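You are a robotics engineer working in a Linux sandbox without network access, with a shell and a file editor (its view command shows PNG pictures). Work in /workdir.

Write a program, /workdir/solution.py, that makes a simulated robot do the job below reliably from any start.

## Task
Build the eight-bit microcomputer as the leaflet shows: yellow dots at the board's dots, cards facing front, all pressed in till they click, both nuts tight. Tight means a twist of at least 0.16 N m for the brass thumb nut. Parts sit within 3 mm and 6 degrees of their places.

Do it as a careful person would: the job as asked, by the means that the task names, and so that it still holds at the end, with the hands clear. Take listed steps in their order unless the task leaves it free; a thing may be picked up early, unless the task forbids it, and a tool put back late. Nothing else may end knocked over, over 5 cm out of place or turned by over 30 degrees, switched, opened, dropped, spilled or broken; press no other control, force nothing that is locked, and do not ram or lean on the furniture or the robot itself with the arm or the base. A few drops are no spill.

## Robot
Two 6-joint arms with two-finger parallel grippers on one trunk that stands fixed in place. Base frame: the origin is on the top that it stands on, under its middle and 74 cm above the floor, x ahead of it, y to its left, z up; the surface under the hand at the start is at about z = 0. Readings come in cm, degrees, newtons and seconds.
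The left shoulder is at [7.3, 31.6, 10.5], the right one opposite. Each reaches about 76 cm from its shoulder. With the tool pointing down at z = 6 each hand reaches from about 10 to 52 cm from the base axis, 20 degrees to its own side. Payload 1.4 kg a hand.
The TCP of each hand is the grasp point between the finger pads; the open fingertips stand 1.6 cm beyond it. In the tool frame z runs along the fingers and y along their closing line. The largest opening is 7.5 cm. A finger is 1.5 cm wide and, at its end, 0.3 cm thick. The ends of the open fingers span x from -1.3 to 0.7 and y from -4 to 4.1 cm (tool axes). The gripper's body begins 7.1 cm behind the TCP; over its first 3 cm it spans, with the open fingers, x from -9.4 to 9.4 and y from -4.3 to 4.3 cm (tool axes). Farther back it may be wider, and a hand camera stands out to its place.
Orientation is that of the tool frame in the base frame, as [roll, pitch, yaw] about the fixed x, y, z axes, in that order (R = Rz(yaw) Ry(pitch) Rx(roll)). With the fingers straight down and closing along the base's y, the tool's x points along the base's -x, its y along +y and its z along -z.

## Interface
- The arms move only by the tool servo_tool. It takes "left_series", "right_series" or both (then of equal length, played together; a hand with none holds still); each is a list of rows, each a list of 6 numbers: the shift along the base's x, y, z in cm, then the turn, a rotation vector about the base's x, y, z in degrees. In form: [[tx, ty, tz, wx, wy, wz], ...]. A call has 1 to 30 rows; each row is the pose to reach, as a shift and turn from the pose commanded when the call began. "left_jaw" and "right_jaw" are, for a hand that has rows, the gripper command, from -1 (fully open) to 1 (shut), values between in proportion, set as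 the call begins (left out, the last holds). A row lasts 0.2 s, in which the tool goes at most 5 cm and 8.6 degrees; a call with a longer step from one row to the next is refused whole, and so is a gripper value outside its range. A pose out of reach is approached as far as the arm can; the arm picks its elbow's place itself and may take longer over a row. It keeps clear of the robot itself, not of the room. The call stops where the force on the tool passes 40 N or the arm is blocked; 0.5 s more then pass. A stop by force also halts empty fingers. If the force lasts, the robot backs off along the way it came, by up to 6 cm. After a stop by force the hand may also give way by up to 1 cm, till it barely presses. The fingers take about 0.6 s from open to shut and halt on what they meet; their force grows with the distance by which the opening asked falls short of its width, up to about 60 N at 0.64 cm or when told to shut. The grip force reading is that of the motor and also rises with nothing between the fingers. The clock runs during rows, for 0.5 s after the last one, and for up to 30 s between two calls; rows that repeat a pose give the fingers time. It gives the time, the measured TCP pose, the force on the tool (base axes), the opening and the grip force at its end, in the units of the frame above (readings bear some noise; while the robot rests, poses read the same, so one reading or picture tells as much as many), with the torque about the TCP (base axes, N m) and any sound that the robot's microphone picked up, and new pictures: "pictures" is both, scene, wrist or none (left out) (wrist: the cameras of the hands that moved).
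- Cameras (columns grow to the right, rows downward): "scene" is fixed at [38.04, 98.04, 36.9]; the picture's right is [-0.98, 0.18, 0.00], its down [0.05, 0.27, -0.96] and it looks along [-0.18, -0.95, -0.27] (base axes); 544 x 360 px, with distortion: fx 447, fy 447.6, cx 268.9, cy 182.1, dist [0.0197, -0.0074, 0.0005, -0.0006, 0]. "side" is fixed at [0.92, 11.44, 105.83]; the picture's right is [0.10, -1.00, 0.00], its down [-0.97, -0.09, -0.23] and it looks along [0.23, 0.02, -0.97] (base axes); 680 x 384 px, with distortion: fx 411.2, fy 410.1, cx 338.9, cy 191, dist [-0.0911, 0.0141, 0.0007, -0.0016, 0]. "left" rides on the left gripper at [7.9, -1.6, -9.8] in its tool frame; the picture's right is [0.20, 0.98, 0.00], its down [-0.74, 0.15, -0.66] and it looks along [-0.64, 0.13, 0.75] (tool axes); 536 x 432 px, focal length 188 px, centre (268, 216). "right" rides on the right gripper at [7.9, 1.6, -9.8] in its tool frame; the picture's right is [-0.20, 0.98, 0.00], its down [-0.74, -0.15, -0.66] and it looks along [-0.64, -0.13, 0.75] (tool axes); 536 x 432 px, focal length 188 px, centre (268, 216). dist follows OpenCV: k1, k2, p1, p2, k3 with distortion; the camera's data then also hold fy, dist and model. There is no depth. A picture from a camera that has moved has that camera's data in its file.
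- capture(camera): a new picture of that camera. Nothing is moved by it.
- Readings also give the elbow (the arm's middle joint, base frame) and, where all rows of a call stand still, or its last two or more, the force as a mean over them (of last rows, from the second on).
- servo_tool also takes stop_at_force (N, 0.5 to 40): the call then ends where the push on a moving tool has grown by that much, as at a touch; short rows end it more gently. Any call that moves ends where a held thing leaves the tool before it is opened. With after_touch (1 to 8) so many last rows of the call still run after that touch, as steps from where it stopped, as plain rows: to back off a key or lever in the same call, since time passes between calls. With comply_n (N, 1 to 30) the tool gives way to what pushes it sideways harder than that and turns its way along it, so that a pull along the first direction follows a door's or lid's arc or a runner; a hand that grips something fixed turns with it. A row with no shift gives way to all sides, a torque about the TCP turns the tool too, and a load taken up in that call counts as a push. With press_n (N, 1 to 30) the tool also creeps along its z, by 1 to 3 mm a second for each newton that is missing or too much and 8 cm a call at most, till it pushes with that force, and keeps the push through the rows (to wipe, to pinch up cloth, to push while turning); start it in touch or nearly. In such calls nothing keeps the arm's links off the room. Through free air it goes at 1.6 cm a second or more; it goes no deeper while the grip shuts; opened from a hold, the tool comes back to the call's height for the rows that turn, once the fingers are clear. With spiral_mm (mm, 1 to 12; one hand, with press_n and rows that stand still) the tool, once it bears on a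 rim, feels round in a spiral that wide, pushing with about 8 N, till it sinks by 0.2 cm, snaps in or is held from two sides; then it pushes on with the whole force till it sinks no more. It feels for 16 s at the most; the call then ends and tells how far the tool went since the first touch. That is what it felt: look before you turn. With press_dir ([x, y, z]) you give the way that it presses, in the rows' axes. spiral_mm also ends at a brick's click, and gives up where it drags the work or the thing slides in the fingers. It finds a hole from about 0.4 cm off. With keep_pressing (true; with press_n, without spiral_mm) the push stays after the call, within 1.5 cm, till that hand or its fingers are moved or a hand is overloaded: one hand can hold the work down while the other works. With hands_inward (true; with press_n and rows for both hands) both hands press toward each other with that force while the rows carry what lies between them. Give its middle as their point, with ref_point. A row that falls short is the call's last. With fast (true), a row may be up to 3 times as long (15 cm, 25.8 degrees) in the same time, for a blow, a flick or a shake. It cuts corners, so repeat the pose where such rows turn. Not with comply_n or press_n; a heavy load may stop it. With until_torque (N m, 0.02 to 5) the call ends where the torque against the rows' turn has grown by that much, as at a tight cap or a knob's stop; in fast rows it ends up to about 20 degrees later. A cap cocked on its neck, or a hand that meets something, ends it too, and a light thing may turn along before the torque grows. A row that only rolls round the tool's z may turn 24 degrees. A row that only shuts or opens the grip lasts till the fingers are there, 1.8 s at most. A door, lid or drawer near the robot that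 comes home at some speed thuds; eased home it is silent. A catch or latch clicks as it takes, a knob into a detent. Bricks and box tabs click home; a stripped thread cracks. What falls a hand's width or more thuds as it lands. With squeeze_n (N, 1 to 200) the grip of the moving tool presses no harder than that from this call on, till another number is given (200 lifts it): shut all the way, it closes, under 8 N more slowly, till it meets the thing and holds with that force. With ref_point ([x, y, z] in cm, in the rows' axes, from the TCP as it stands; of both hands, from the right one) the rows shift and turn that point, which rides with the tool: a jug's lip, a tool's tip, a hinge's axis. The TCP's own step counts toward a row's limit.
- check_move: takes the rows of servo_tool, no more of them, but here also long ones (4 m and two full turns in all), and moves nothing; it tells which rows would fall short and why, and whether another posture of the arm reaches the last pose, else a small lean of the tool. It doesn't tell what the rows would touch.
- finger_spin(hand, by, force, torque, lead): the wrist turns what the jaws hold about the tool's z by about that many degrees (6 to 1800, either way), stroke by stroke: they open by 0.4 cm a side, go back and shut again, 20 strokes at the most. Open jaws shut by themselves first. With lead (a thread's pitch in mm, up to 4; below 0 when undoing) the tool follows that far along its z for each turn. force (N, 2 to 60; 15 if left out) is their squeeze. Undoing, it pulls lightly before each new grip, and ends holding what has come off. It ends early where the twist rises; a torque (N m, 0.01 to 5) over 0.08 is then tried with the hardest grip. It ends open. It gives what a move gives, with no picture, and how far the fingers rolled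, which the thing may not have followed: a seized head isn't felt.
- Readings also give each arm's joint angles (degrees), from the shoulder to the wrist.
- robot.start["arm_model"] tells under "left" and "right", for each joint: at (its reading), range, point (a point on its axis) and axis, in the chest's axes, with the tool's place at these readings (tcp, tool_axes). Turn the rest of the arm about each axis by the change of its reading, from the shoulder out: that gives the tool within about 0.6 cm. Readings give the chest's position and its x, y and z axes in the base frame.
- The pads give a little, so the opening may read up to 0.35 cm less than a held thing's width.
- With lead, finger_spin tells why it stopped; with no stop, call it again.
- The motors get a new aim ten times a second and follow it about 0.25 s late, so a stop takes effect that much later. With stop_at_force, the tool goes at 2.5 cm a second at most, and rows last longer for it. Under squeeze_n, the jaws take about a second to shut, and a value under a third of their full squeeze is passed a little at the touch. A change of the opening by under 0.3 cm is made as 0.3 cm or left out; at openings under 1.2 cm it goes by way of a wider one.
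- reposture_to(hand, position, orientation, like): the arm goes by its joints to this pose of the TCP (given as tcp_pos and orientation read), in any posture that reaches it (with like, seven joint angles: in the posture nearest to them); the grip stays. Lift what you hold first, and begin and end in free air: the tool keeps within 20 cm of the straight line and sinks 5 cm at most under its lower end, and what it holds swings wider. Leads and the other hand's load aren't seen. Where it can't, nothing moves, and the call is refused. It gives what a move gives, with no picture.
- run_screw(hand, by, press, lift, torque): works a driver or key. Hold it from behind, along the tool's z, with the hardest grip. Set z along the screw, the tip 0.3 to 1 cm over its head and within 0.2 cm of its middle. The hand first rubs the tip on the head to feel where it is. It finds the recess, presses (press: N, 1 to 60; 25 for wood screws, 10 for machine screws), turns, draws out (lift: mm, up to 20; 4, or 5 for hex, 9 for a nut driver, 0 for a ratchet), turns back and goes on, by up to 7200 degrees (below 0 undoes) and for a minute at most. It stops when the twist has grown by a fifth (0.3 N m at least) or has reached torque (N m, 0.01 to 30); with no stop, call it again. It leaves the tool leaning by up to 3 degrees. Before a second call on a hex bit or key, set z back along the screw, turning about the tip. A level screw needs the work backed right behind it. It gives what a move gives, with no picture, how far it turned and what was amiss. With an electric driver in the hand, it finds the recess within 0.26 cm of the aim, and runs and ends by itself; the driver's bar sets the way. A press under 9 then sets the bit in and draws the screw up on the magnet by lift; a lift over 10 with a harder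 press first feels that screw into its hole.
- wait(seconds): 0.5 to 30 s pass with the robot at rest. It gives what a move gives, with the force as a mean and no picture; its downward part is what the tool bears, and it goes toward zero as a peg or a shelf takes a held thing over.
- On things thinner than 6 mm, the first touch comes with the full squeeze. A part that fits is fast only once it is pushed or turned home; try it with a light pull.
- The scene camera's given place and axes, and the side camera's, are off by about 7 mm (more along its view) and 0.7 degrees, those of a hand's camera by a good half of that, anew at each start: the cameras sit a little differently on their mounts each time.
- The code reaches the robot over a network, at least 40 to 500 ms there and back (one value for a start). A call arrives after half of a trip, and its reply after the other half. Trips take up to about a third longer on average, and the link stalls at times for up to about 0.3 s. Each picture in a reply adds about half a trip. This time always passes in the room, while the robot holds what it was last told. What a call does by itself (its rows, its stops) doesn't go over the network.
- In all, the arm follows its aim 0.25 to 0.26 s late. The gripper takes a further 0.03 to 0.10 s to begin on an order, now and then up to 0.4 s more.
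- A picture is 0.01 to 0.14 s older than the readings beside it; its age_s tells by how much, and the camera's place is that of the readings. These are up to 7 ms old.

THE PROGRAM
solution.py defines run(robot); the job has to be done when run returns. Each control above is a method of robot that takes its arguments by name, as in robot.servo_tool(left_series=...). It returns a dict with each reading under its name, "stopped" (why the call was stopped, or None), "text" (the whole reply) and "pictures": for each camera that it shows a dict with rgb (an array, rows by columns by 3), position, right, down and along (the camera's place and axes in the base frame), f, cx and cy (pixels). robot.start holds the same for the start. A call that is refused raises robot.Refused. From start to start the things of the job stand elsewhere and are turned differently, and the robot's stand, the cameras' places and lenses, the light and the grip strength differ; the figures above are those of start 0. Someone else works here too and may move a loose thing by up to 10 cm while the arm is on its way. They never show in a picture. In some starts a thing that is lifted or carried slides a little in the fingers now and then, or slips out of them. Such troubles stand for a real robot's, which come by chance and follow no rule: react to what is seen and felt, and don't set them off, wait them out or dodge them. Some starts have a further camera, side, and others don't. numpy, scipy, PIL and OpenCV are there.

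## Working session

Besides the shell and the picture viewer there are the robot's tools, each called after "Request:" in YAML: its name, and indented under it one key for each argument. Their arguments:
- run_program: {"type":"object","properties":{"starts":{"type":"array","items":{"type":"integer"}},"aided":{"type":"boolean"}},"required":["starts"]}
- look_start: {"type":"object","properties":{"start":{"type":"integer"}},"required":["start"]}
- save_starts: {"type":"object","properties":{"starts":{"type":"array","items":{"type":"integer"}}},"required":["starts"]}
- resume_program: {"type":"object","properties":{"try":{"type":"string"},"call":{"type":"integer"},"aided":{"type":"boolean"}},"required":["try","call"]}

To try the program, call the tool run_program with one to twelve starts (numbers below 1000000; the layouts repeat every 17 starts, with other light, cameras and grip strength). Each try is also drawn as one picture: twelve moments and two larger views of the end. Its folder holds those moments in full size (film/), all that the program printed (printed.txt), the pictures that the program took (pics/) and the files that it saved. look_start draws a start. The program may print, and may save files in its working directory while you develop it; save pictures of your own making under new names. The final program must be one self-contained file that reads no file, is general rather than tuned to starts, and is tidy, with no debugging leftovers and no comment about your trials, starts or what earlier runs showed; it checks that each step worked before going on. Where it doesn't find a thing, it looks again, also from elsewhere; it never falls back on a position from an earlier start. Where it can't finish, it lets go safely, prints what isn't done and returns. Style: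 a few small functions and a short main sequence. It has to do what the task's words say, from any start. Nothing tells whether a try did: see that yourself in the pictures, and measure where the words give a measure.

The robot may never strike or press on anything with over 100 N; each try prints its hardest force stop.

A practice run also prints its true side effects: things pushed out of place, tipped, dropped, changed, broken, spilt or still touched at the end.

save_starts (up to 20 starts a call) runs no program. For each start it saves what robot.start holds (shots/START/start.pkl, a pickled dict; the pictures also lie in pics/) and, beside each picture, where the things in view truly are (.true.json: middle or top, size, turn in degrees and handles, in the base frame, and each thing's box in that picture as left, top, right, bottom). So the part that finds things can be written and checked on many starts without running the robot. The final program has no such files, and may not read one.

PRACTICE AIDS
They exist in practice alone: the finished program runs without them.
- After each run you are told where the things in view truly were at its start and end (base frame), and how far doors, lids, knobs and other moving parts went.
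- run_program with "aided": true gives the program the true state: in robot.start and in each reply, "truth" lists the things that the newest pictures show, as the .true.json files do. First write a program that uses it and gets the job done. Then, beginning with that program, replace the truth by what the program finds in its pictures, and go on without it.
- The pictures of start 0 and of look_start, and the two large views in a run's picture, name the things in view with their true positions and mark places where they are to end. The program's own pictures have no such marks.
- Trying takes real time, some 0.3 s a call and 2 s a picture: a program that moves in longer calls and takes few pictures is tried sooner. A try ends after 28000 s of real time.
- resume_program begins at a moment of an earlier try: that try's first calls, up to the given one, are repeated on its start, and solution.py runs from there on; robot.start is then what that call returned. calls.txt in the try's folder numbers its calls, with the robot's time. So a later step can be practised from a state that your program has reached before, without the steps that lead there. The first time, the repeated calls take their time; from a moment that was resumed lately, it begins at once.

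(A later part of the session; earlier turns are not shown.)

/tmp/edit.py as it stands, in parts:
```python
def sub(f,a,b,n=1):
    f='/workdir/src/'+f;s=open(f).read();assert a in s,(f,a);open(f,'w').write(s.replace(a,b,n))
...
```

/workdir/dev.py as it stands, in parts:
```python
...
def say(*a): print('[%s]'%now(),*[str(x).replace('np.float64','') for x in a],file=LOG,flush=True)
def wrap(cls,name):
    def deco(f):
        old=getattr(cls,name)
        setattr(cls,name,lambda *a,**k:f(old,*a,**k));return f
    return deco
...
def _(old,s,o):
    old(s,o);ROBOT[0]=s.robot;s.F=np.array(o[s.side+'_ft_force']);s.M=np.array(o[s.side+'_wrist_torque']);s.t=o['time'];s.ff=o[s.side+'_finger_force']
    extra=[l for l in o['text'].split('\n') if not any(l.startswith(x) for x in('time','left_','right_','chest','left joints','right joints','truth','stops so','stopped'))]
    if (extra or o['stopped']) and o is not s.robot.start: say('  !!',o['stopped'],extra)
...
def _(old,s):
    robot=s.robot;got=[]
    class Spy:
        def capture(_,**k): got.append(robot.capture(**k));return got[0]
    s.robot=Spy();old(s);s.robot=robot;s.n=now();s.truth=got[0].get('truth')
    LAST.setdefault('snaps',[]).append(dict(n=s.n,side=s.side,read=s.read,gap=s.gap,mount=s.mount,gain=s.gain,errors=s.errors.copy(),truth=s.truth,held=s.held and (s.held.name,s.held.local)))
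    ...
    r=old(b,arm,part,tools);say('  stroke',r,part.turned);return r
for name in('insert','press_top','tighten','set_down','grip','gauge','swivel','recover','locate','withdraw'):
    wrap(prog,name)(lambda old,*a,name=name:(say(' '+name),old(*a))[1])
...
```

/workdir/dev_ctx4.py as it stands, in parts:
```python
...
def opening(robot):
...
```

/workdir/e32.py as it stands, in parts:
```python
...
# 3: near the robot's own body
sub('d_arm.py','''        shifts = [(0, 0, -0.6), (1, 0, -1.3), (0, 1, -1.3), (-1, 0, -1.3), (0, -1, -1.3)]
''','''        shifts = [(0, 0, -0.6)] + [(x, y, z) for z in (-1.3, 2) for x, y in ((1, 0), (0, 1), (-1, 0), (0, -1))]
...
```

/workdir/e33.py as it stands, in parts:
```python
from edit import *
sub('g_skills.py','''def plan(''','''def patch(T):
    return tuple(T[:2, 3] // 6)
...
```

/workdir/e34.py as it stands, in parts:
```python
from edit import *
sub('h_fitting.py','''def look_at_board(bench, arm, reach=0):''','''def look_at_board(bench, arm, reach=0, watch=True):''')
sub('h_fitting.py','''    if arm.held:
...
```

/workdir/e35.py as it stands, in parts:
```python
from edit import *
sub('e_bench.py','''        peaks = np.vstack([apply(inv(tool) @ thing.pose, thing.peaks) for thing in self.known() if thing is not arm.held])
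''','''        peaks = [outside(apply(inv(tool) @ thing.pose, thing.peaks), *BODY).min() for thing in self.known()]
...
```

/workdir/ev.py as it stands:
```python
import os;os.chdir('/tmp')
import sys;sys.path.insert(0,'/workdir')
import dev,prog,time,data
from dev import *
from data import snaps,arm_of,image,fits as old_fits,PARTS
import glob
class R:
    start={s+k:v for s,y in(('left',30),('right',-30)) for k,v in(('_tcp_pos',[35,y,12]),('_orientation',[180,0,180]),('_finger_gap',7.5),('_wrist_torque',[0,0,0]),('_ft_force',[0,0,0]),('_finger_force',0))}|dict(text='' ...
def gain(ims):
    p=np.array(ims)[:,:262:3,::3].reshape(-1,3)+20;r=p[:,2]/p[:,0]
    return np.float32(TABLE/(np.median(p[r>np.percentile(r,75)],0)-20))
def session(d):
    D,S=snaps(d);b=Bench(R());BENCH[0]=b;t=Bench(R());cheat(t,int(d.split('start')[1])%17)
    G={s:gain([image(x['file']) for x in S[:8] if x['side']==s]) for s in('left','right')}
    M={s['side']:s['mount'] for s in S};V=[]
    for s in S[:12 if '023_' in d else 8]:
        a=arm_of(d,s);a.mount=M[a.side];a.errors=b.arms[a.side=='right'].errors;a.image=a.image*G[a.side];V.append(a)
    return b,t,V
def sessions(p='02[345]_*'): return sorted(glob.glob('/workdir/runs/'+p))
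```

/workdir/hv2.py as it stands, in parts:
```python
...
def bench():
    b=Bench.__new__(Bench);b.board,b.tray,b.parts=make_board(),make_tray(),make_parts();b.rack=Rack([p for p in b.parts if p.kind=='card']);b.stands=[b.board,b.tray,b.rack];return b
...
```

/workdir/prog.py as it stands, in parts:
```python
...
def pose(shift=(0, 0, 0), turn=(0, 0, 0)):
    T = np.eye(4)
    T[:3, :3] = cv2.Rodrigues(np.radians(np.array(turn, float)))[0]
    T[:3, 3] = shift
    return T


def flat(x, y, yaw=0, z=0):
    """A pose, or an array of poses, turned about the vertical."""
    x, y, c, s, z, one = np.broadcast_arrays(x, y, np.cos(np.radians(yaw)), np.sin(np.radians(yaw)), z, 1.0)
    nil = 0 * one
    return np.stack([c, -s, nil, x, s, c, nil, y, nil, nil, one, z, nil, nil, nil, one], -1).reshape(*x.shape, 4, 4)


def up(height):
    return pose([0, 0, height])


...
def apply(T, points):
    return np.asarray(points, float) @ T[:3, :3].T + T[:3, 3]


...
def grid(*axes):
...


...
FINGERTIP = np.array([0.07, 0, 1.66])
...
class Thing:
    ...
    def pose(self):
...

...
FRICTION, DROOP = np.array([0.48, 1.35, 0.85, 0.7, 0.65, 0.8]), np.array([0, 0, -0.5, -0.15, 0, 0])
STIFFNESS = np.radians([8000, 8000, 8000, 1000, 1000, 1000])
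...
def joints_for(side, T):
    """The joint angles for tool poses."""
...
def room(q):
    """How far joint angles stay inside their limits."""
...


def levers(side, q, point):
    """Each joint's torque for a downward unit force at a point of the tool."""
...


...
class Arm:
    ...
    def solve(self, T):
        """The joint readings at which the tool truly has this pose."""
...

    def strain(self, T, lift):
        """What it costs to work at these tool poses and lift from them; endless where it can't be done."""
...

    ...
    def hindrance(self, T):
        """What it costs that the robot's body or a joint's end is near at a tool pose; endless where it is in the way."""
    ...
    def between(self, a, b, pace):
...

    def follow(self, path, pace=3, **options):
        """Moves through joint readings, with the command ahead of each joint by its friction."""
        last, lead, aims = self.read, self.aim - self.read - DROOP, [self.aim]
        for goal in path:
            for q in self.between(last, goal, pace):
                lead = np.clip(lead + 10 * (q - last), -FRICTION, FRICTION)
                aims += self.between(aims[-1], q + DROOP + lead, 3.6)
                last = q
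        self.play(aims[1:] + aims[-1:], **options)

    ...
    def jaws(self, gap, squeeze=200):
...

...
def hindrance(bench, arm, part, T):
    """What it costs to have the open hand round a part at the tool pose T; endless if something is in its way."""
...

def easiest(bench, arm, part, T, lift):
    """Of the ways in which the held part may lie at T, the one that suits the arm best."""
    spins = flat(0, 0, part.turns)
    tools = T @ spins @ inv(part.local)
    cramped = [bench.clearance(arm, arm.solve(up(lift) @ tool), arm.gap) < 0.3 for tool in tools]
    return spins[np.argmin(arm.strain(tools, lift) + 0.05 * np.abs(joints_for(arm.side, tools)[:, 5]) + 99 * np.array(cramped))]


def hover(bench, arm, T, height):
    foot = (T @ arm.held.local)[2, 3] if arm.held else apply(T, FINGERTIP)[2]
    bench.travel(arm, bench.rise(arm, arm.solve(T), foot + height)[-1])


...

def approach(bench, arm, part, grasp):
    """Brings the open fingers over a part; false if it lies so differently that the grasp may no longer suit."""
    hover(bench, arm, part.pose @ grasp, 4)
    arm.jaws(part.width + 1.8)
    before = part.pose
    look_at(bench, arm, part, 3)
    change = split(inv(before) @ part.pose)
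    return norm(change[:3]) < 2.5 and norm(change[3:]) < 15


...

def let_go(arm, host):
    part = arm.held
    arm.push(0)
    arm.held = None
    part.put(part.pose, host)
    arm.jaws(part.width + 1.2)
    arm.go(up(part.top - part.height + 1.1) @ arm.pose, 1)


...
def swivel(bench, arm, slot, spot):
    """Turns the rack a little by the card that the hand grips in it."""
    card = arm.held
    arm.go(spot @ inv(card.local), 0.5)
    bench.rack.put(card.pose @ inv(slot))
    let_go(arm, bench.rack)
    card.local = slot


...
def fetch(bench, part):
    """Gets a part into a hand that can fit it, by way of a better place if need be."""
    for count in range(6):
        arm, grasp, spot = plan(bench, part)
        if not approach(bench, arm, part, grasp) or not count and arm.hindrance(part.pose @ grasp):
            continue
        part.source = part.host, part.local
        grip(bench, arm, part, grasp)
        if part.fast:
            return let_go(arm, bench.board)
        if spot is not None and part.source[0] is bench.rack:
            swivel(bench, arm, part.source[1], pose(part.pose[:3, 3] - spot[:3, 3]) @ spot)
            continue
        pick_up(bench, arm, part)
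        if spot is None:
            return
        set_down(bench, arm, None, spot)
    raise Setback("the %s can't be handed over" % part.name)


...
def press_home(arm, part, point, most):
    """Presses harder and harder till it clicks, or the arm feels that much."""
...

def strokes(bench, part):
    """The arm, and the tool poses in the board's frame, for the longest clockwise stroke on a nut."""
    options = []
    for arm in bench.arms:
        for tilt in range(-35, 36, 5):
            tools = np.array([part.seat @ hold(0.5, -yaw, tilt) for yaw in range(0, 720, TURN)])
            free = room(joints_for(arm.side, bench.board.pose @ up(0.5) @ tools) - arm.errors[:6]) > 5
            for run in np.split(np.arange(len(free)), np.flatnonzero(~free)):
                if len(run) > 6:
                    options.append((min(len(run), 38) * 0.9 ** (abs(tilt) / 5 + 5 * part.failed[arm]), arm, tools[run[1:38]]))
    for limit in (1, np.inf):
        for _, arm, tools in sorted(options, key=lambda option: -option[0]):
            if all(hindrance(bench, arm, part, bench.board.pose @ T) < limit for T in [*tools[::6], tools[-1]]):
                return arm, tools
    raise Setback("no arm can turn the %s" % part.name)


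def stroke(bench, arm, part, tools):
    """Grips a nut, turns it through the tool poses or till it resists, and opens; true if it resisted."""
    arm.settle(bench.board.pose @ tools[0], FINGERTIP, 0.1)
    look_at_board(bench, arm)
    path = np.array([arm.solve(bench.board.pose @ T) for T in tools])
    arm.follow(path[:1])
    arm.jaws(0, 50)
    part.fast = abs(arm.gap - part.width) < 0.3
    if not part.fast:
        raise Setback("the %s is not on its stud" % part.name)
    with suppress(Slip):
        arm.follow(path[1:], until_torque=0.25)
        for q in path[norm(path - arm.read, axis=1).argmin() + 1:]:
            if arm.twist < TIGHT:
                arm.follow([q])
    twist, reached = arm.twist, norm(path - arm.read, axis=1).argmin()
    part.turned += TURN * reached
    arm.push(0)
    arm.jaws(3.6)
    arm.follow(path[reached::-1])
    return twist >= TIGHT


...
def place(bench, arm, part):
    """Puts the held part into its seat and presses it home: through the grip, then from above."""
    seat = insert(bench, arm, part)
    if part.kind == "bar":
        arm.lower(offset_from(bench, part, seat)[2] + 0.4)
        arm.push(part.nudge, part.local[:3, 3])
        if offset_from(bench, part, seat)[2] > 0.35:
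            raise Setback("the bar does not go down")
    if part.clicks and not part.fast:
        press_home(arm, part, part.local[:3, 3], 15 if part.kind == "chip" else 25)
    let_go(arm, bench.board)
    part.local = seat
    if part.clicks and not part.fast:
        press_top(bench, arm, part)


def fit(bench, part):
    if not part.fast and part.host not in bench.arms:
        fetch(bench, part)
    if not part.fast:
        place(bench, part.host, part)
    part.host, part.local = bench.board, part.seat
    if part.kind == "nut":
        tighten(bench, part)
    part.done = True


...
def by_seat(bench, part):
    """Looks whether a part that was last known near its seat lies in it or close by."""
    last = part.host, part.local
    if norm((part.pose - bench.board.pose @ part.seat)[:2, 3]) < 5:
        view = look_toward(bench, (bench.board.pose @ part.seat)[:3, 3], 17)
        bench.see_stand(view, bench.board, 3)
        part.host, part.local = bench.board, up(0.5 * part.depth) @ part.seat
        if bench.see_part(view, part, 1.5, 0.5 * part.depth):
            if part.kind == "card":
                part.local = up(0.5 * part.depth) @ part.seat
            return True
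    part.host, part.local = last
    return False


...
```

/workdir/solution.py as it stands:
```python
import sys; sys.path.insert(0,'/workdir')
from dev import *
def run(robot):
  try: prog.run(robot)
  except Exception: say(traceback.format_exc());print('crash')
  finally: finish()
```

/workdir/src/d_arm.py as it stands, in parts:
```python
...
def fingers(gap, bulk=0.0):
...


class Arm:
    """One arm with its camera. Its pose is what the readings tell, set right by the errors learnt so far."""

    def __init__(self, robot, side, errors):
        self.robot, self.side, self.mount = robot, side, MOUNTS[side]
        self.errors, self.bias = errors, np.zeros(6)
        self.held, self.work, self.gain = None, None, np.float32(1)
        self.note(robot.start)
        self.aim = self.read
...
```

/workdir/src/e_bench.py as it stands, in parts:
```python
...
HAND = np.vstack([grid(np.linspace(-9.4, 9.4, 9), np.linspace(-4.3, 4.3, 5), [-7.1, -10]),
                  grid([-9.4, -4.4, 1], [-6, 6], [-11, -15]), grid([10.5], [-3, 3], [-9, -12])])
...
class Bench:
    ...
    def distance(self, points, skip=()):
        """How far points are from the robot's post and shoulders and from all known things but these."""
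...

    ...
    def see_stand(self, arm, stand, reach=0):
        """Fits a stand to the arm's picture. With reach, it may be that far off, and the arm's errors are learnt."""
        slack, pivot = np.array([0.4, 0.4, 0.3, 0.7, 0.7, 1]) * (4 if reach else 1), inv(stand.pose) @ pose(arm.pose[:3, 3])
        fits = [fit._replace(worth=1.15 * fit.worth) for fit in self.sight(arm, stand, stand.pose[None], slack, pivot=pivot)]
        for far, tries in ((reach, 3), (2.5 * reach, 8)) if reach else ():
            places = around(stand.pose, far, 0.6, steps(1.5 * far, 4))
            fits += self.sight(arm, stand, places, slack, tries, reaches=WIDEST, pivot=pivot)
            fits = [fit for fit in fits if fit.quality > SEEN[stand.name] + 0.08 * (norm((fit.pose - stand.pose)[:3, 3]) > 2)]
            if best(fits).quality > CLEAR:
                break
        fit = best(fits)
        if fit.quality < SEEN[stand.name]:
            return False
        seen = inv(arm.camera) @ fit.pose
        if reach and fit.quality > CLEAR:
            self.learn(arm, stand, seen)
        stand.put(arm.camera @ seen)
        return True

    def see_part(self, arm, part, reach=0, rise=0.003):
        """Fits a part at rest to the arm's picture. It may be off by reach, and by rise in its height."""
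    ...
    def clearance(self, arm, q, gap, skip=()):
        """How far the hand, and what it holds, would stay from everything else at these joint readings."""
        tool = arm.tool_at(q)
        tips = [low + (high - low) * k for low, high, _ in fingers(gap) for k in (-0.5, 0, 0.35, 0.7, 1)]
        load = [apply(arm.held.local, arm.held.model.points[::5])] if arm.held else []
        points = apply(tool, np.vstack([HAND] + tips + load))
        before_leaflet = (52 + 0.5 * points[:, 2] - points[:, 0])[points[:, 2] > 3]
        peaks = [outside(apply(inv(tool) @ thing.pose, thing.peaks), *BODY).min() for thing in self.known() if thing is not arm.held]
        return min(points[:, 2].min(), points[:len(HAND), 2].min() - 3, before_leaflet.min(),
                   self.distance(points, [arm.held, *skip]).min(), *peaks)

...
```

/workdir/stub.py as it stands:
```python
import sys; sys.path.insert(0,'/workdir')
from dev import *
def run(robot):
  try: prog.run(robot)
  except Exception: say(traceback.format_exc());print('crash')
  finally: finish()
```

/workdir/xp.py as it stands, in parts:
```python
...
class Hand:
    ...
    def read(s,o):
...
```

```bash
cd /workdir; cat > e36.py <<'E'
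from edit import *
# stands: more starts for a hard fit
sub('e_bench.py',"for far, tries in ((reach, 3), (2.5 * reach, 8)) if reach else ():","for far, tries in ((reach, 3), (0, 1), (1.2, 6), (2.5 * reach, 8)) if reach else ():")
# pressing while following
sub('d_arm.py','''    def follow(self, path, pace=3, **options):
        """Moves through joint readings, with the command ahead of each joint by its friction."""''','''    def follow(self, path, pace=3, press=0, **options):
        """Moves through joint readings, with the command ahead of each joint by its friction; it may press down meanwhile."""''')
sub('d_arm.py',"aims += self.between(aims[-1], q + DROOP + lead, 3.6)","aims += self.between(aims[-1], q + DROOP + lead + press * levers(self.side, q, FINGERTIP) / STIFFNESS, 3.6)")
# opening
sub('g_skills.py','''def approach(bench, arm, part, grasp):''','''def opening(bench, part, T):
    """The gap that leaves the fingers, at the tool pose T, as much room from a part as from what is beside it."""
    for spare in np.arange(0.6, 3.3, 0.1):
        tips = grid([-0.56, 0.71], np.array([-1, 1]) * (part.width / 2 + spare), [0.2, 0.9, 1.6])
        if bench.distance(apply(T, tips), [part]).min() < 0.1:
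            break
    return part.width + max(spare - 0.4, 1.2)


def approach(bench, arm, part, grasp):''')
sub('g_skills.py',"    arm.jaws(part.width + 1.8)\n","    arm.jaws(opening(bench, part, part.pose @ grasp))\n")
sub('g_skills.py','''def let_go(arm, host):''','''def let_go(bench, arm, host):''')
sub('g_skills.py',"    arm.jaws(part.width + 1.2)\n","    arm.jaws(opening(bench, part, arm.pose))\n")
sub('g_skills.py',"    let_go(arm, host)\n","    let_go(bench, arm, host)\n")
sub('g_skills.py',"let_go(arm, bench.rack)","let_go(bench, arm, bench.rack)")
sub('g_skills.py',"let_go(arm, bench.board)","let_go(bench, arm, bench.board)")
sub('h_fitting.py',"let_go(arm, bench.board)","let_go(bench, arm, bench.board)")
between('g_skills.py',"def easiest(","def hover(",'''def easiest(bench, arm, part, T, lift):
    """Of the ways in which the held part may lie at T, the one that suits the arm best; a nut needs room to turn on."""
    spins = flat(0, 0, part.turns)
    tools = T @ spins @ inv(part.local)
    strains = arm.strain(tools, lift)
    cramped = [bench.clearance(arm, arm.solve(up(lift) @ tool), arm.gap) < 0.3 for tool in tools]
    onward = np.cumprod([np.roll(strains, k) < np.inf for k in range(9 if part.kind == "nut" else 1)], 0).sum(0)
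    return spins[np.argmin(strains + 0.05 * np.abs(joints_for(arm.side, tools)[:, 5]) + 99 * np.array(cramped) - 3 * onward)]


''')
sub('h_fitting.py','''def strokes(bench, part):''','''def start_thread(bench, arm, part):
    """Turns a nut that rests on its stud, pressing lightly, so that it stays on when the fingers open."""
    axis, path = pose(part.pose[:3, 3]), []
    for T in axis @ flat(0, 0, -np.arange(0, 151, 15)) @ inv(axis) @ arm.pose:
        if room(arm.solve(T)) < 3 or arm.hindrance(T) == np.inf:
            break
        path.append(arm.solve(T))
    part.fast, part.turned = True, 15 * len(path)
    arm.follow(path, press=4)


def strokes(bench, part):''')
sub('h_fitting.py',"arm.follow(path[1:], until_torque=0.25)","arm.follow(path[1:], press=4, until_torque=0.25)")
sub('h_fitting.py',"arm.jaws(3.6)","arm.jaws(5)",2)
sub('h_fitting.py','''    if part.clicks and not part.fast:
        press_home(''','''    if part.kind == "nut":
        start_thread(bench, arm, part)
    if part.clicks and not part.fast:
        press_home(''')
sub('h_fitting.py',"start_thread(bench, arm, part)","start_thread(arm, part)",2)
sub('h_fitting.py','''        if bench.see_part(view, part, 1.5, 0.5 * part.depth):
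            if part.kind == "card":
                part.local = up(0.5 * part.depth) @ part.seat
            return True
''','''        seen = bench.see_part(view, part, 1.5, 0.5 * part.depth)
        if part.kind == "nut":
            seen = part.fast = seen and norm((part.local - part.seat)[:2, 3]) < 0.5
        if part.kind == "card":
            part.local = up(0.5 * part.depth) @ part.seat
        if seen:
            return True
''')
E
python e36.py && ./build.sh; cat plantest.py; grep -n "start_thread" -A3 prog.py | head -30
```

```text
from ev import *
Arm.hindrance=lambda s,T:(ASK.append(1),0 if np.min(norm(apply(T,HAND)[:,:2]-SHOULDERS[s.side][:2],axis=1))>6.5 else np.inf)[1]
Bench.make_way=lambda *a:None
for lay in map(int,sys.argv[1:]):
    b=Bench(R());cheat(b,lay);b.rack.home=b.rack.pose;out=[];t0=time.time();ASK=[]
    for p in b.parts:
        s=''
        try:
            for _ in range(3):
                a,g,spot=prog.plan(b,p);s+='%s%.0f'%(a.side[0],np.degrees(np.arccos(-g[2,2])))
                if spot is None: break
                if p.kind=='card': s+='[%.0f]'%(yaw_of(spot)-yaw_of(p.pose));b.rack.put(spot@inv(p.local))
                else: p.put(spot)
                s+='>'
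        except Setback: s+='FAIL'
        p.put(b.board.pose@p.seat,b.board)
        if p.kind=='nut':
            try: a,t=prog.strokes(b,p);s+='(%s%.0f:%d)'%(a.side[0],np.degrees(np.arccos(-t[0][2,2])),6*len(t))
            except Setback: s+='(FAIL)'
        out.append(s)
    print(lay,' '.join(out[:7]),'|',' '.join(out[7:12]),'|',' '.join(out[12:]),'%.0fs'%(time.time()-t0),len(ASK),flush=True)
1407:def start_thread(arm, part):
1408-    """Turns a nut that rests on its stud, pressing lightly, so that it stays on when the fingers open."""
1409-    axis, path = pose(part.pose[:3, 3]), []
1410-    for T in axis @ flat(0, 0, -np.arange(0, 151, 15)) @ inv(axis) @ arm.pose:
--
1481:        start_thread(arm, part)
1482-    if part.clicks and not part.fast:
1483-        press_home(arm, part, part.local[:3, 3], 15 if part.kind == "chip" else 25)
1484-    let_go(bench, arm, bench.board)
```

```bash
cd /workdir; export OMP_NUM_THREADS=1; python - <<'E'
s=open('dev.py').read()
s=s.replace("for name in('insert',","@wrap(prog,'start_thread')\ndef _(old,arm,part):\n    P=arm.pose;old(arm,part);say('  started',part.turned,arm.F,arm.twist,'dz %.2f'%(apply(arm.pose,FINGERTIP)-apply(P,FINGERTIP))[2])\n@wrap(prog,'opening')\ndef _(old,b,part,T):\n    r=old(b,part,T);say('   opening +%.1f'%(r-part.width));return r\nfor name in('insert',")
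open('dev.py','w').write(s)
E
nproc; (timeout 560 python smoke.py 4 2>&1 | tail -5; grep -h "opening\|started\|FIT" /tmp/smoke/log.txt | cut -d' ' -f2- | tr -s ' ' | sed 's/ real.*//' | tr '\n' ';')
```

```text
1
calls 1229 []
FIT processor; opening +2.5; opening +2.8;FIT first memory chip; opening +2.6; opening +1.6;FIT second memory chip; opening +2.8; opening +1.6;FIT window chip; opening +2.8; opening +1.8;FIT timer; opening +2.8; opening +1.8;FIT clock; opening +2.8; opening +2.8;FIT relay; opening +2.8; opening +2.8;FIT red card; opening +2.8; opening +2.8;FIT yellow card; opening +2.8; opening +1.3;FIT blue card; opening +2.8; opening +1.3;FIT white card; opening +2.8; opening +1.3;FIT black card; opening +2.8; opening +1.3;FIT bar; opening +2.8; opening +2.8;FIT back nut; opening +1.4; opening +2.8; opening +2.8; started 135 [0 0 0] 0.0 dz -0.00; opening +2.8;FIT front nut; opening +1.5; started 165 [0 0 0] 0.0 dz 0.00; opening +2.8;
```

```bash
cd /workdir; export OMP_NUM_THREADS=1; cat > e37.py <<'E'
from edit import *
sub('d_arm.py','''class Arm:''','''def finger_points(gap):
    rings = np.array([low + (high - low) * k for low, high, _ in fingers(gap) for k in (-0.5, 0, 0.35, 0.7, 1)])
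    return np.vstack([*rings, *(rings + np.roll(rings, 1, 1)) / 2])


class Arm:''')
sub('e_bench.py','''        tips = [low + (high - low) * k for low, high, _ in fingers(gap) for k in (-0.5, 0, 0.35, 0.7, 1)]
''','')
sub('e_bench.py',"np.vstack([HAND] + tips + load)","np.vstack([HAND, finger_points(gap), *load])")
between('g_skills.py',"    for spare in np.arange(0.6","def approach(",'''    for spare in np.arange(2.4, 5.7, 0.2):
        if bench.distance(apply(up(-0.2) @ T, finger_points(part.width + spare)), [part]).min() < 0.1:
            break
    return part.width + spare / 2


''')
E
python e37.py && ./build.sh;  (timeout 560 python smoke.py 7 2>&1 | tail -5; grep -h "opening\|started\|FIT" /tmp/smoke/log.txt | cut -d' ' -f2- | tr -s ' ' | sed 's/ real.*//' | tr '\n' ';')
```

```text
calls 1287 []
FIT processor; opening +2.7; opening +2.8;FIT first memory chip; opening +2.7; opening +1.8;FIT second memory chip; opening +2.8; opening +1.8;FIT window chip; opening +2.8; opening +2.0;FIT timer; opening +2.8; opening +2.1;FIT clock; opening +2.8; opening +2.8;FIT relay; opening +2.8; opening +2.8;FIT red card; opening +2.8; opening +2.8; opening +2.8; opening +1.9;FIT yellow card; opening +2.8; opening +1.6;FIT blue card; opening +2.8; opening +1.6;FIT white card; opening +2.8; opening +1.6;FIT black card; opening +2.8; opening +1.6;FIT bar; opening +2.8; opening +2.8;FIT back nut; opening +2.8; started 135 [0 0 0] 0.0 dz -0.00; opening +2.8;FIT front nut; opening +1.6; started 135 [0 0 0] 0.0 dz -0.00; opening +2.8;
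```

```bash
cd /workdir; export OMP_NUM_THREADS=1; timeout 570 python plantest.py 0 1 2 3 4 5 6 7 8 9 10 11 12 13 14 15 16 2>&1 | cut -c1-200
```

```text
0 l5 l15 l5 l5 r10 r15 r5 | l5 l5 l5 l5 l5 | l5 l15(l10:168) l5(l0:222) 11s 44
1 r5 r5 r5 r5 r5 r5 r5 | l5 l20 l5 l5 l5 | l5 r20(l5:222) r10(l0:222) 12s 47
2 l10 l15 l5 l5 r5 r15 r5 | l5 l5 l5 l5 l5 | l5 l25(l5:222) l10(l0:222) 11s 50
3 r25 r10 r20 r5 r10 r5 r5 | l5 l5 l5 l5 l5 | l5 r20(l0:222) r5(r0:222) 12s 46
4 l15 l20 l5 l5 r5 r10 r5 | l5 l5 l5 l5 l5 | l5 r5>l5(l0:222) l20(l5:222) 12s 58
5 r5 r5 l5 l5 r5 r5 l5 | l5 l5 l5 l5 l5[21]>l10 | l5 l25(l0:222) r25(r30:114) 11s 195
6 l5 l20 l5 l5 r5>l5 l15 r5>l20 | l5 l5 l5 l5 l5 | l5 r15(l0:222) l5(l0:222) 12s 86
7 l5 l5 l5 l5 l5 l15 l5 | l5[21]>l5 l10 l5 l5 l5 | l5 l5(l5:222) l5(l0:222) 11s 58
8 r10 r10 r5 r5 r5 r5 r5 | l5 l5 l5 l5 l5 | l5 r5>l5(l0:222) r25(l0:222) 11s 50
9 r5 r5 r5 r5 r5 r5 r5 | l10 l5 l5 l5 l5 | l10 r20(l15:138) r5(l0:222) 10s 44
10 l15 r25 l5 l5 r5 r10 r5 | l5 l25 l5 l5 l5 | l5 r5>l5(l5:222) l10(l0:222) 10s 54
11 l5 l5 l5 l5 l5 l5 l5 | l5 l5 l5 l5 l5 | l5 l5(l5:222) l5(l0:222) 9s 46
12 r5 r5 r5 r20>r5 r5 r5 r15 | l15 l10 l10 l5 l5 | r15 r25(l25:138) r5(r0:222) 10s 54
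13 r5 r5 r5 r5 r5 r5 r5 | l15 l15 l10 l10 l5 | r10 r20(r25:126) r5(r0:222) 9s 45
14 r5>l5 r5>l5 r5>l5 r5>l5 r5>l5 r5>l5 r10>l5 | l10 l10 l15 l15 l20 | l15 r5(r0:222) r15(r20:138) 14s 73
15 l5 l5 l5 l5 l5 r5 l5 | l5 l5 l5 l5 l5 | l5 l15(l0:222) l5(l0:222) 9s 46
16 r5 r5 r5 r30>r5 r5 r5 r30>r5 | l5 l5 l5 l5 l5 | l5 r5(l0:222) r5(r0:222) 12s 63
```

```bash
cd /workdir; export OMP_NUM_THREADS=1; timeout 280 python smoke.py 9 0.004 2>&1 | tail -12;  timeout 280 python smoke.py 0 0 real 2>&1 | tail -3; cp prog.py prog_034.py; cp stub.py solution.py
```

```text
      2 the left arm was held thing left the tool
      2 the right arm was held thing left the tool
      3 the right arm was stopped by force
calls 1442 []
survey the board is not to be seen
calls 1340 []
```

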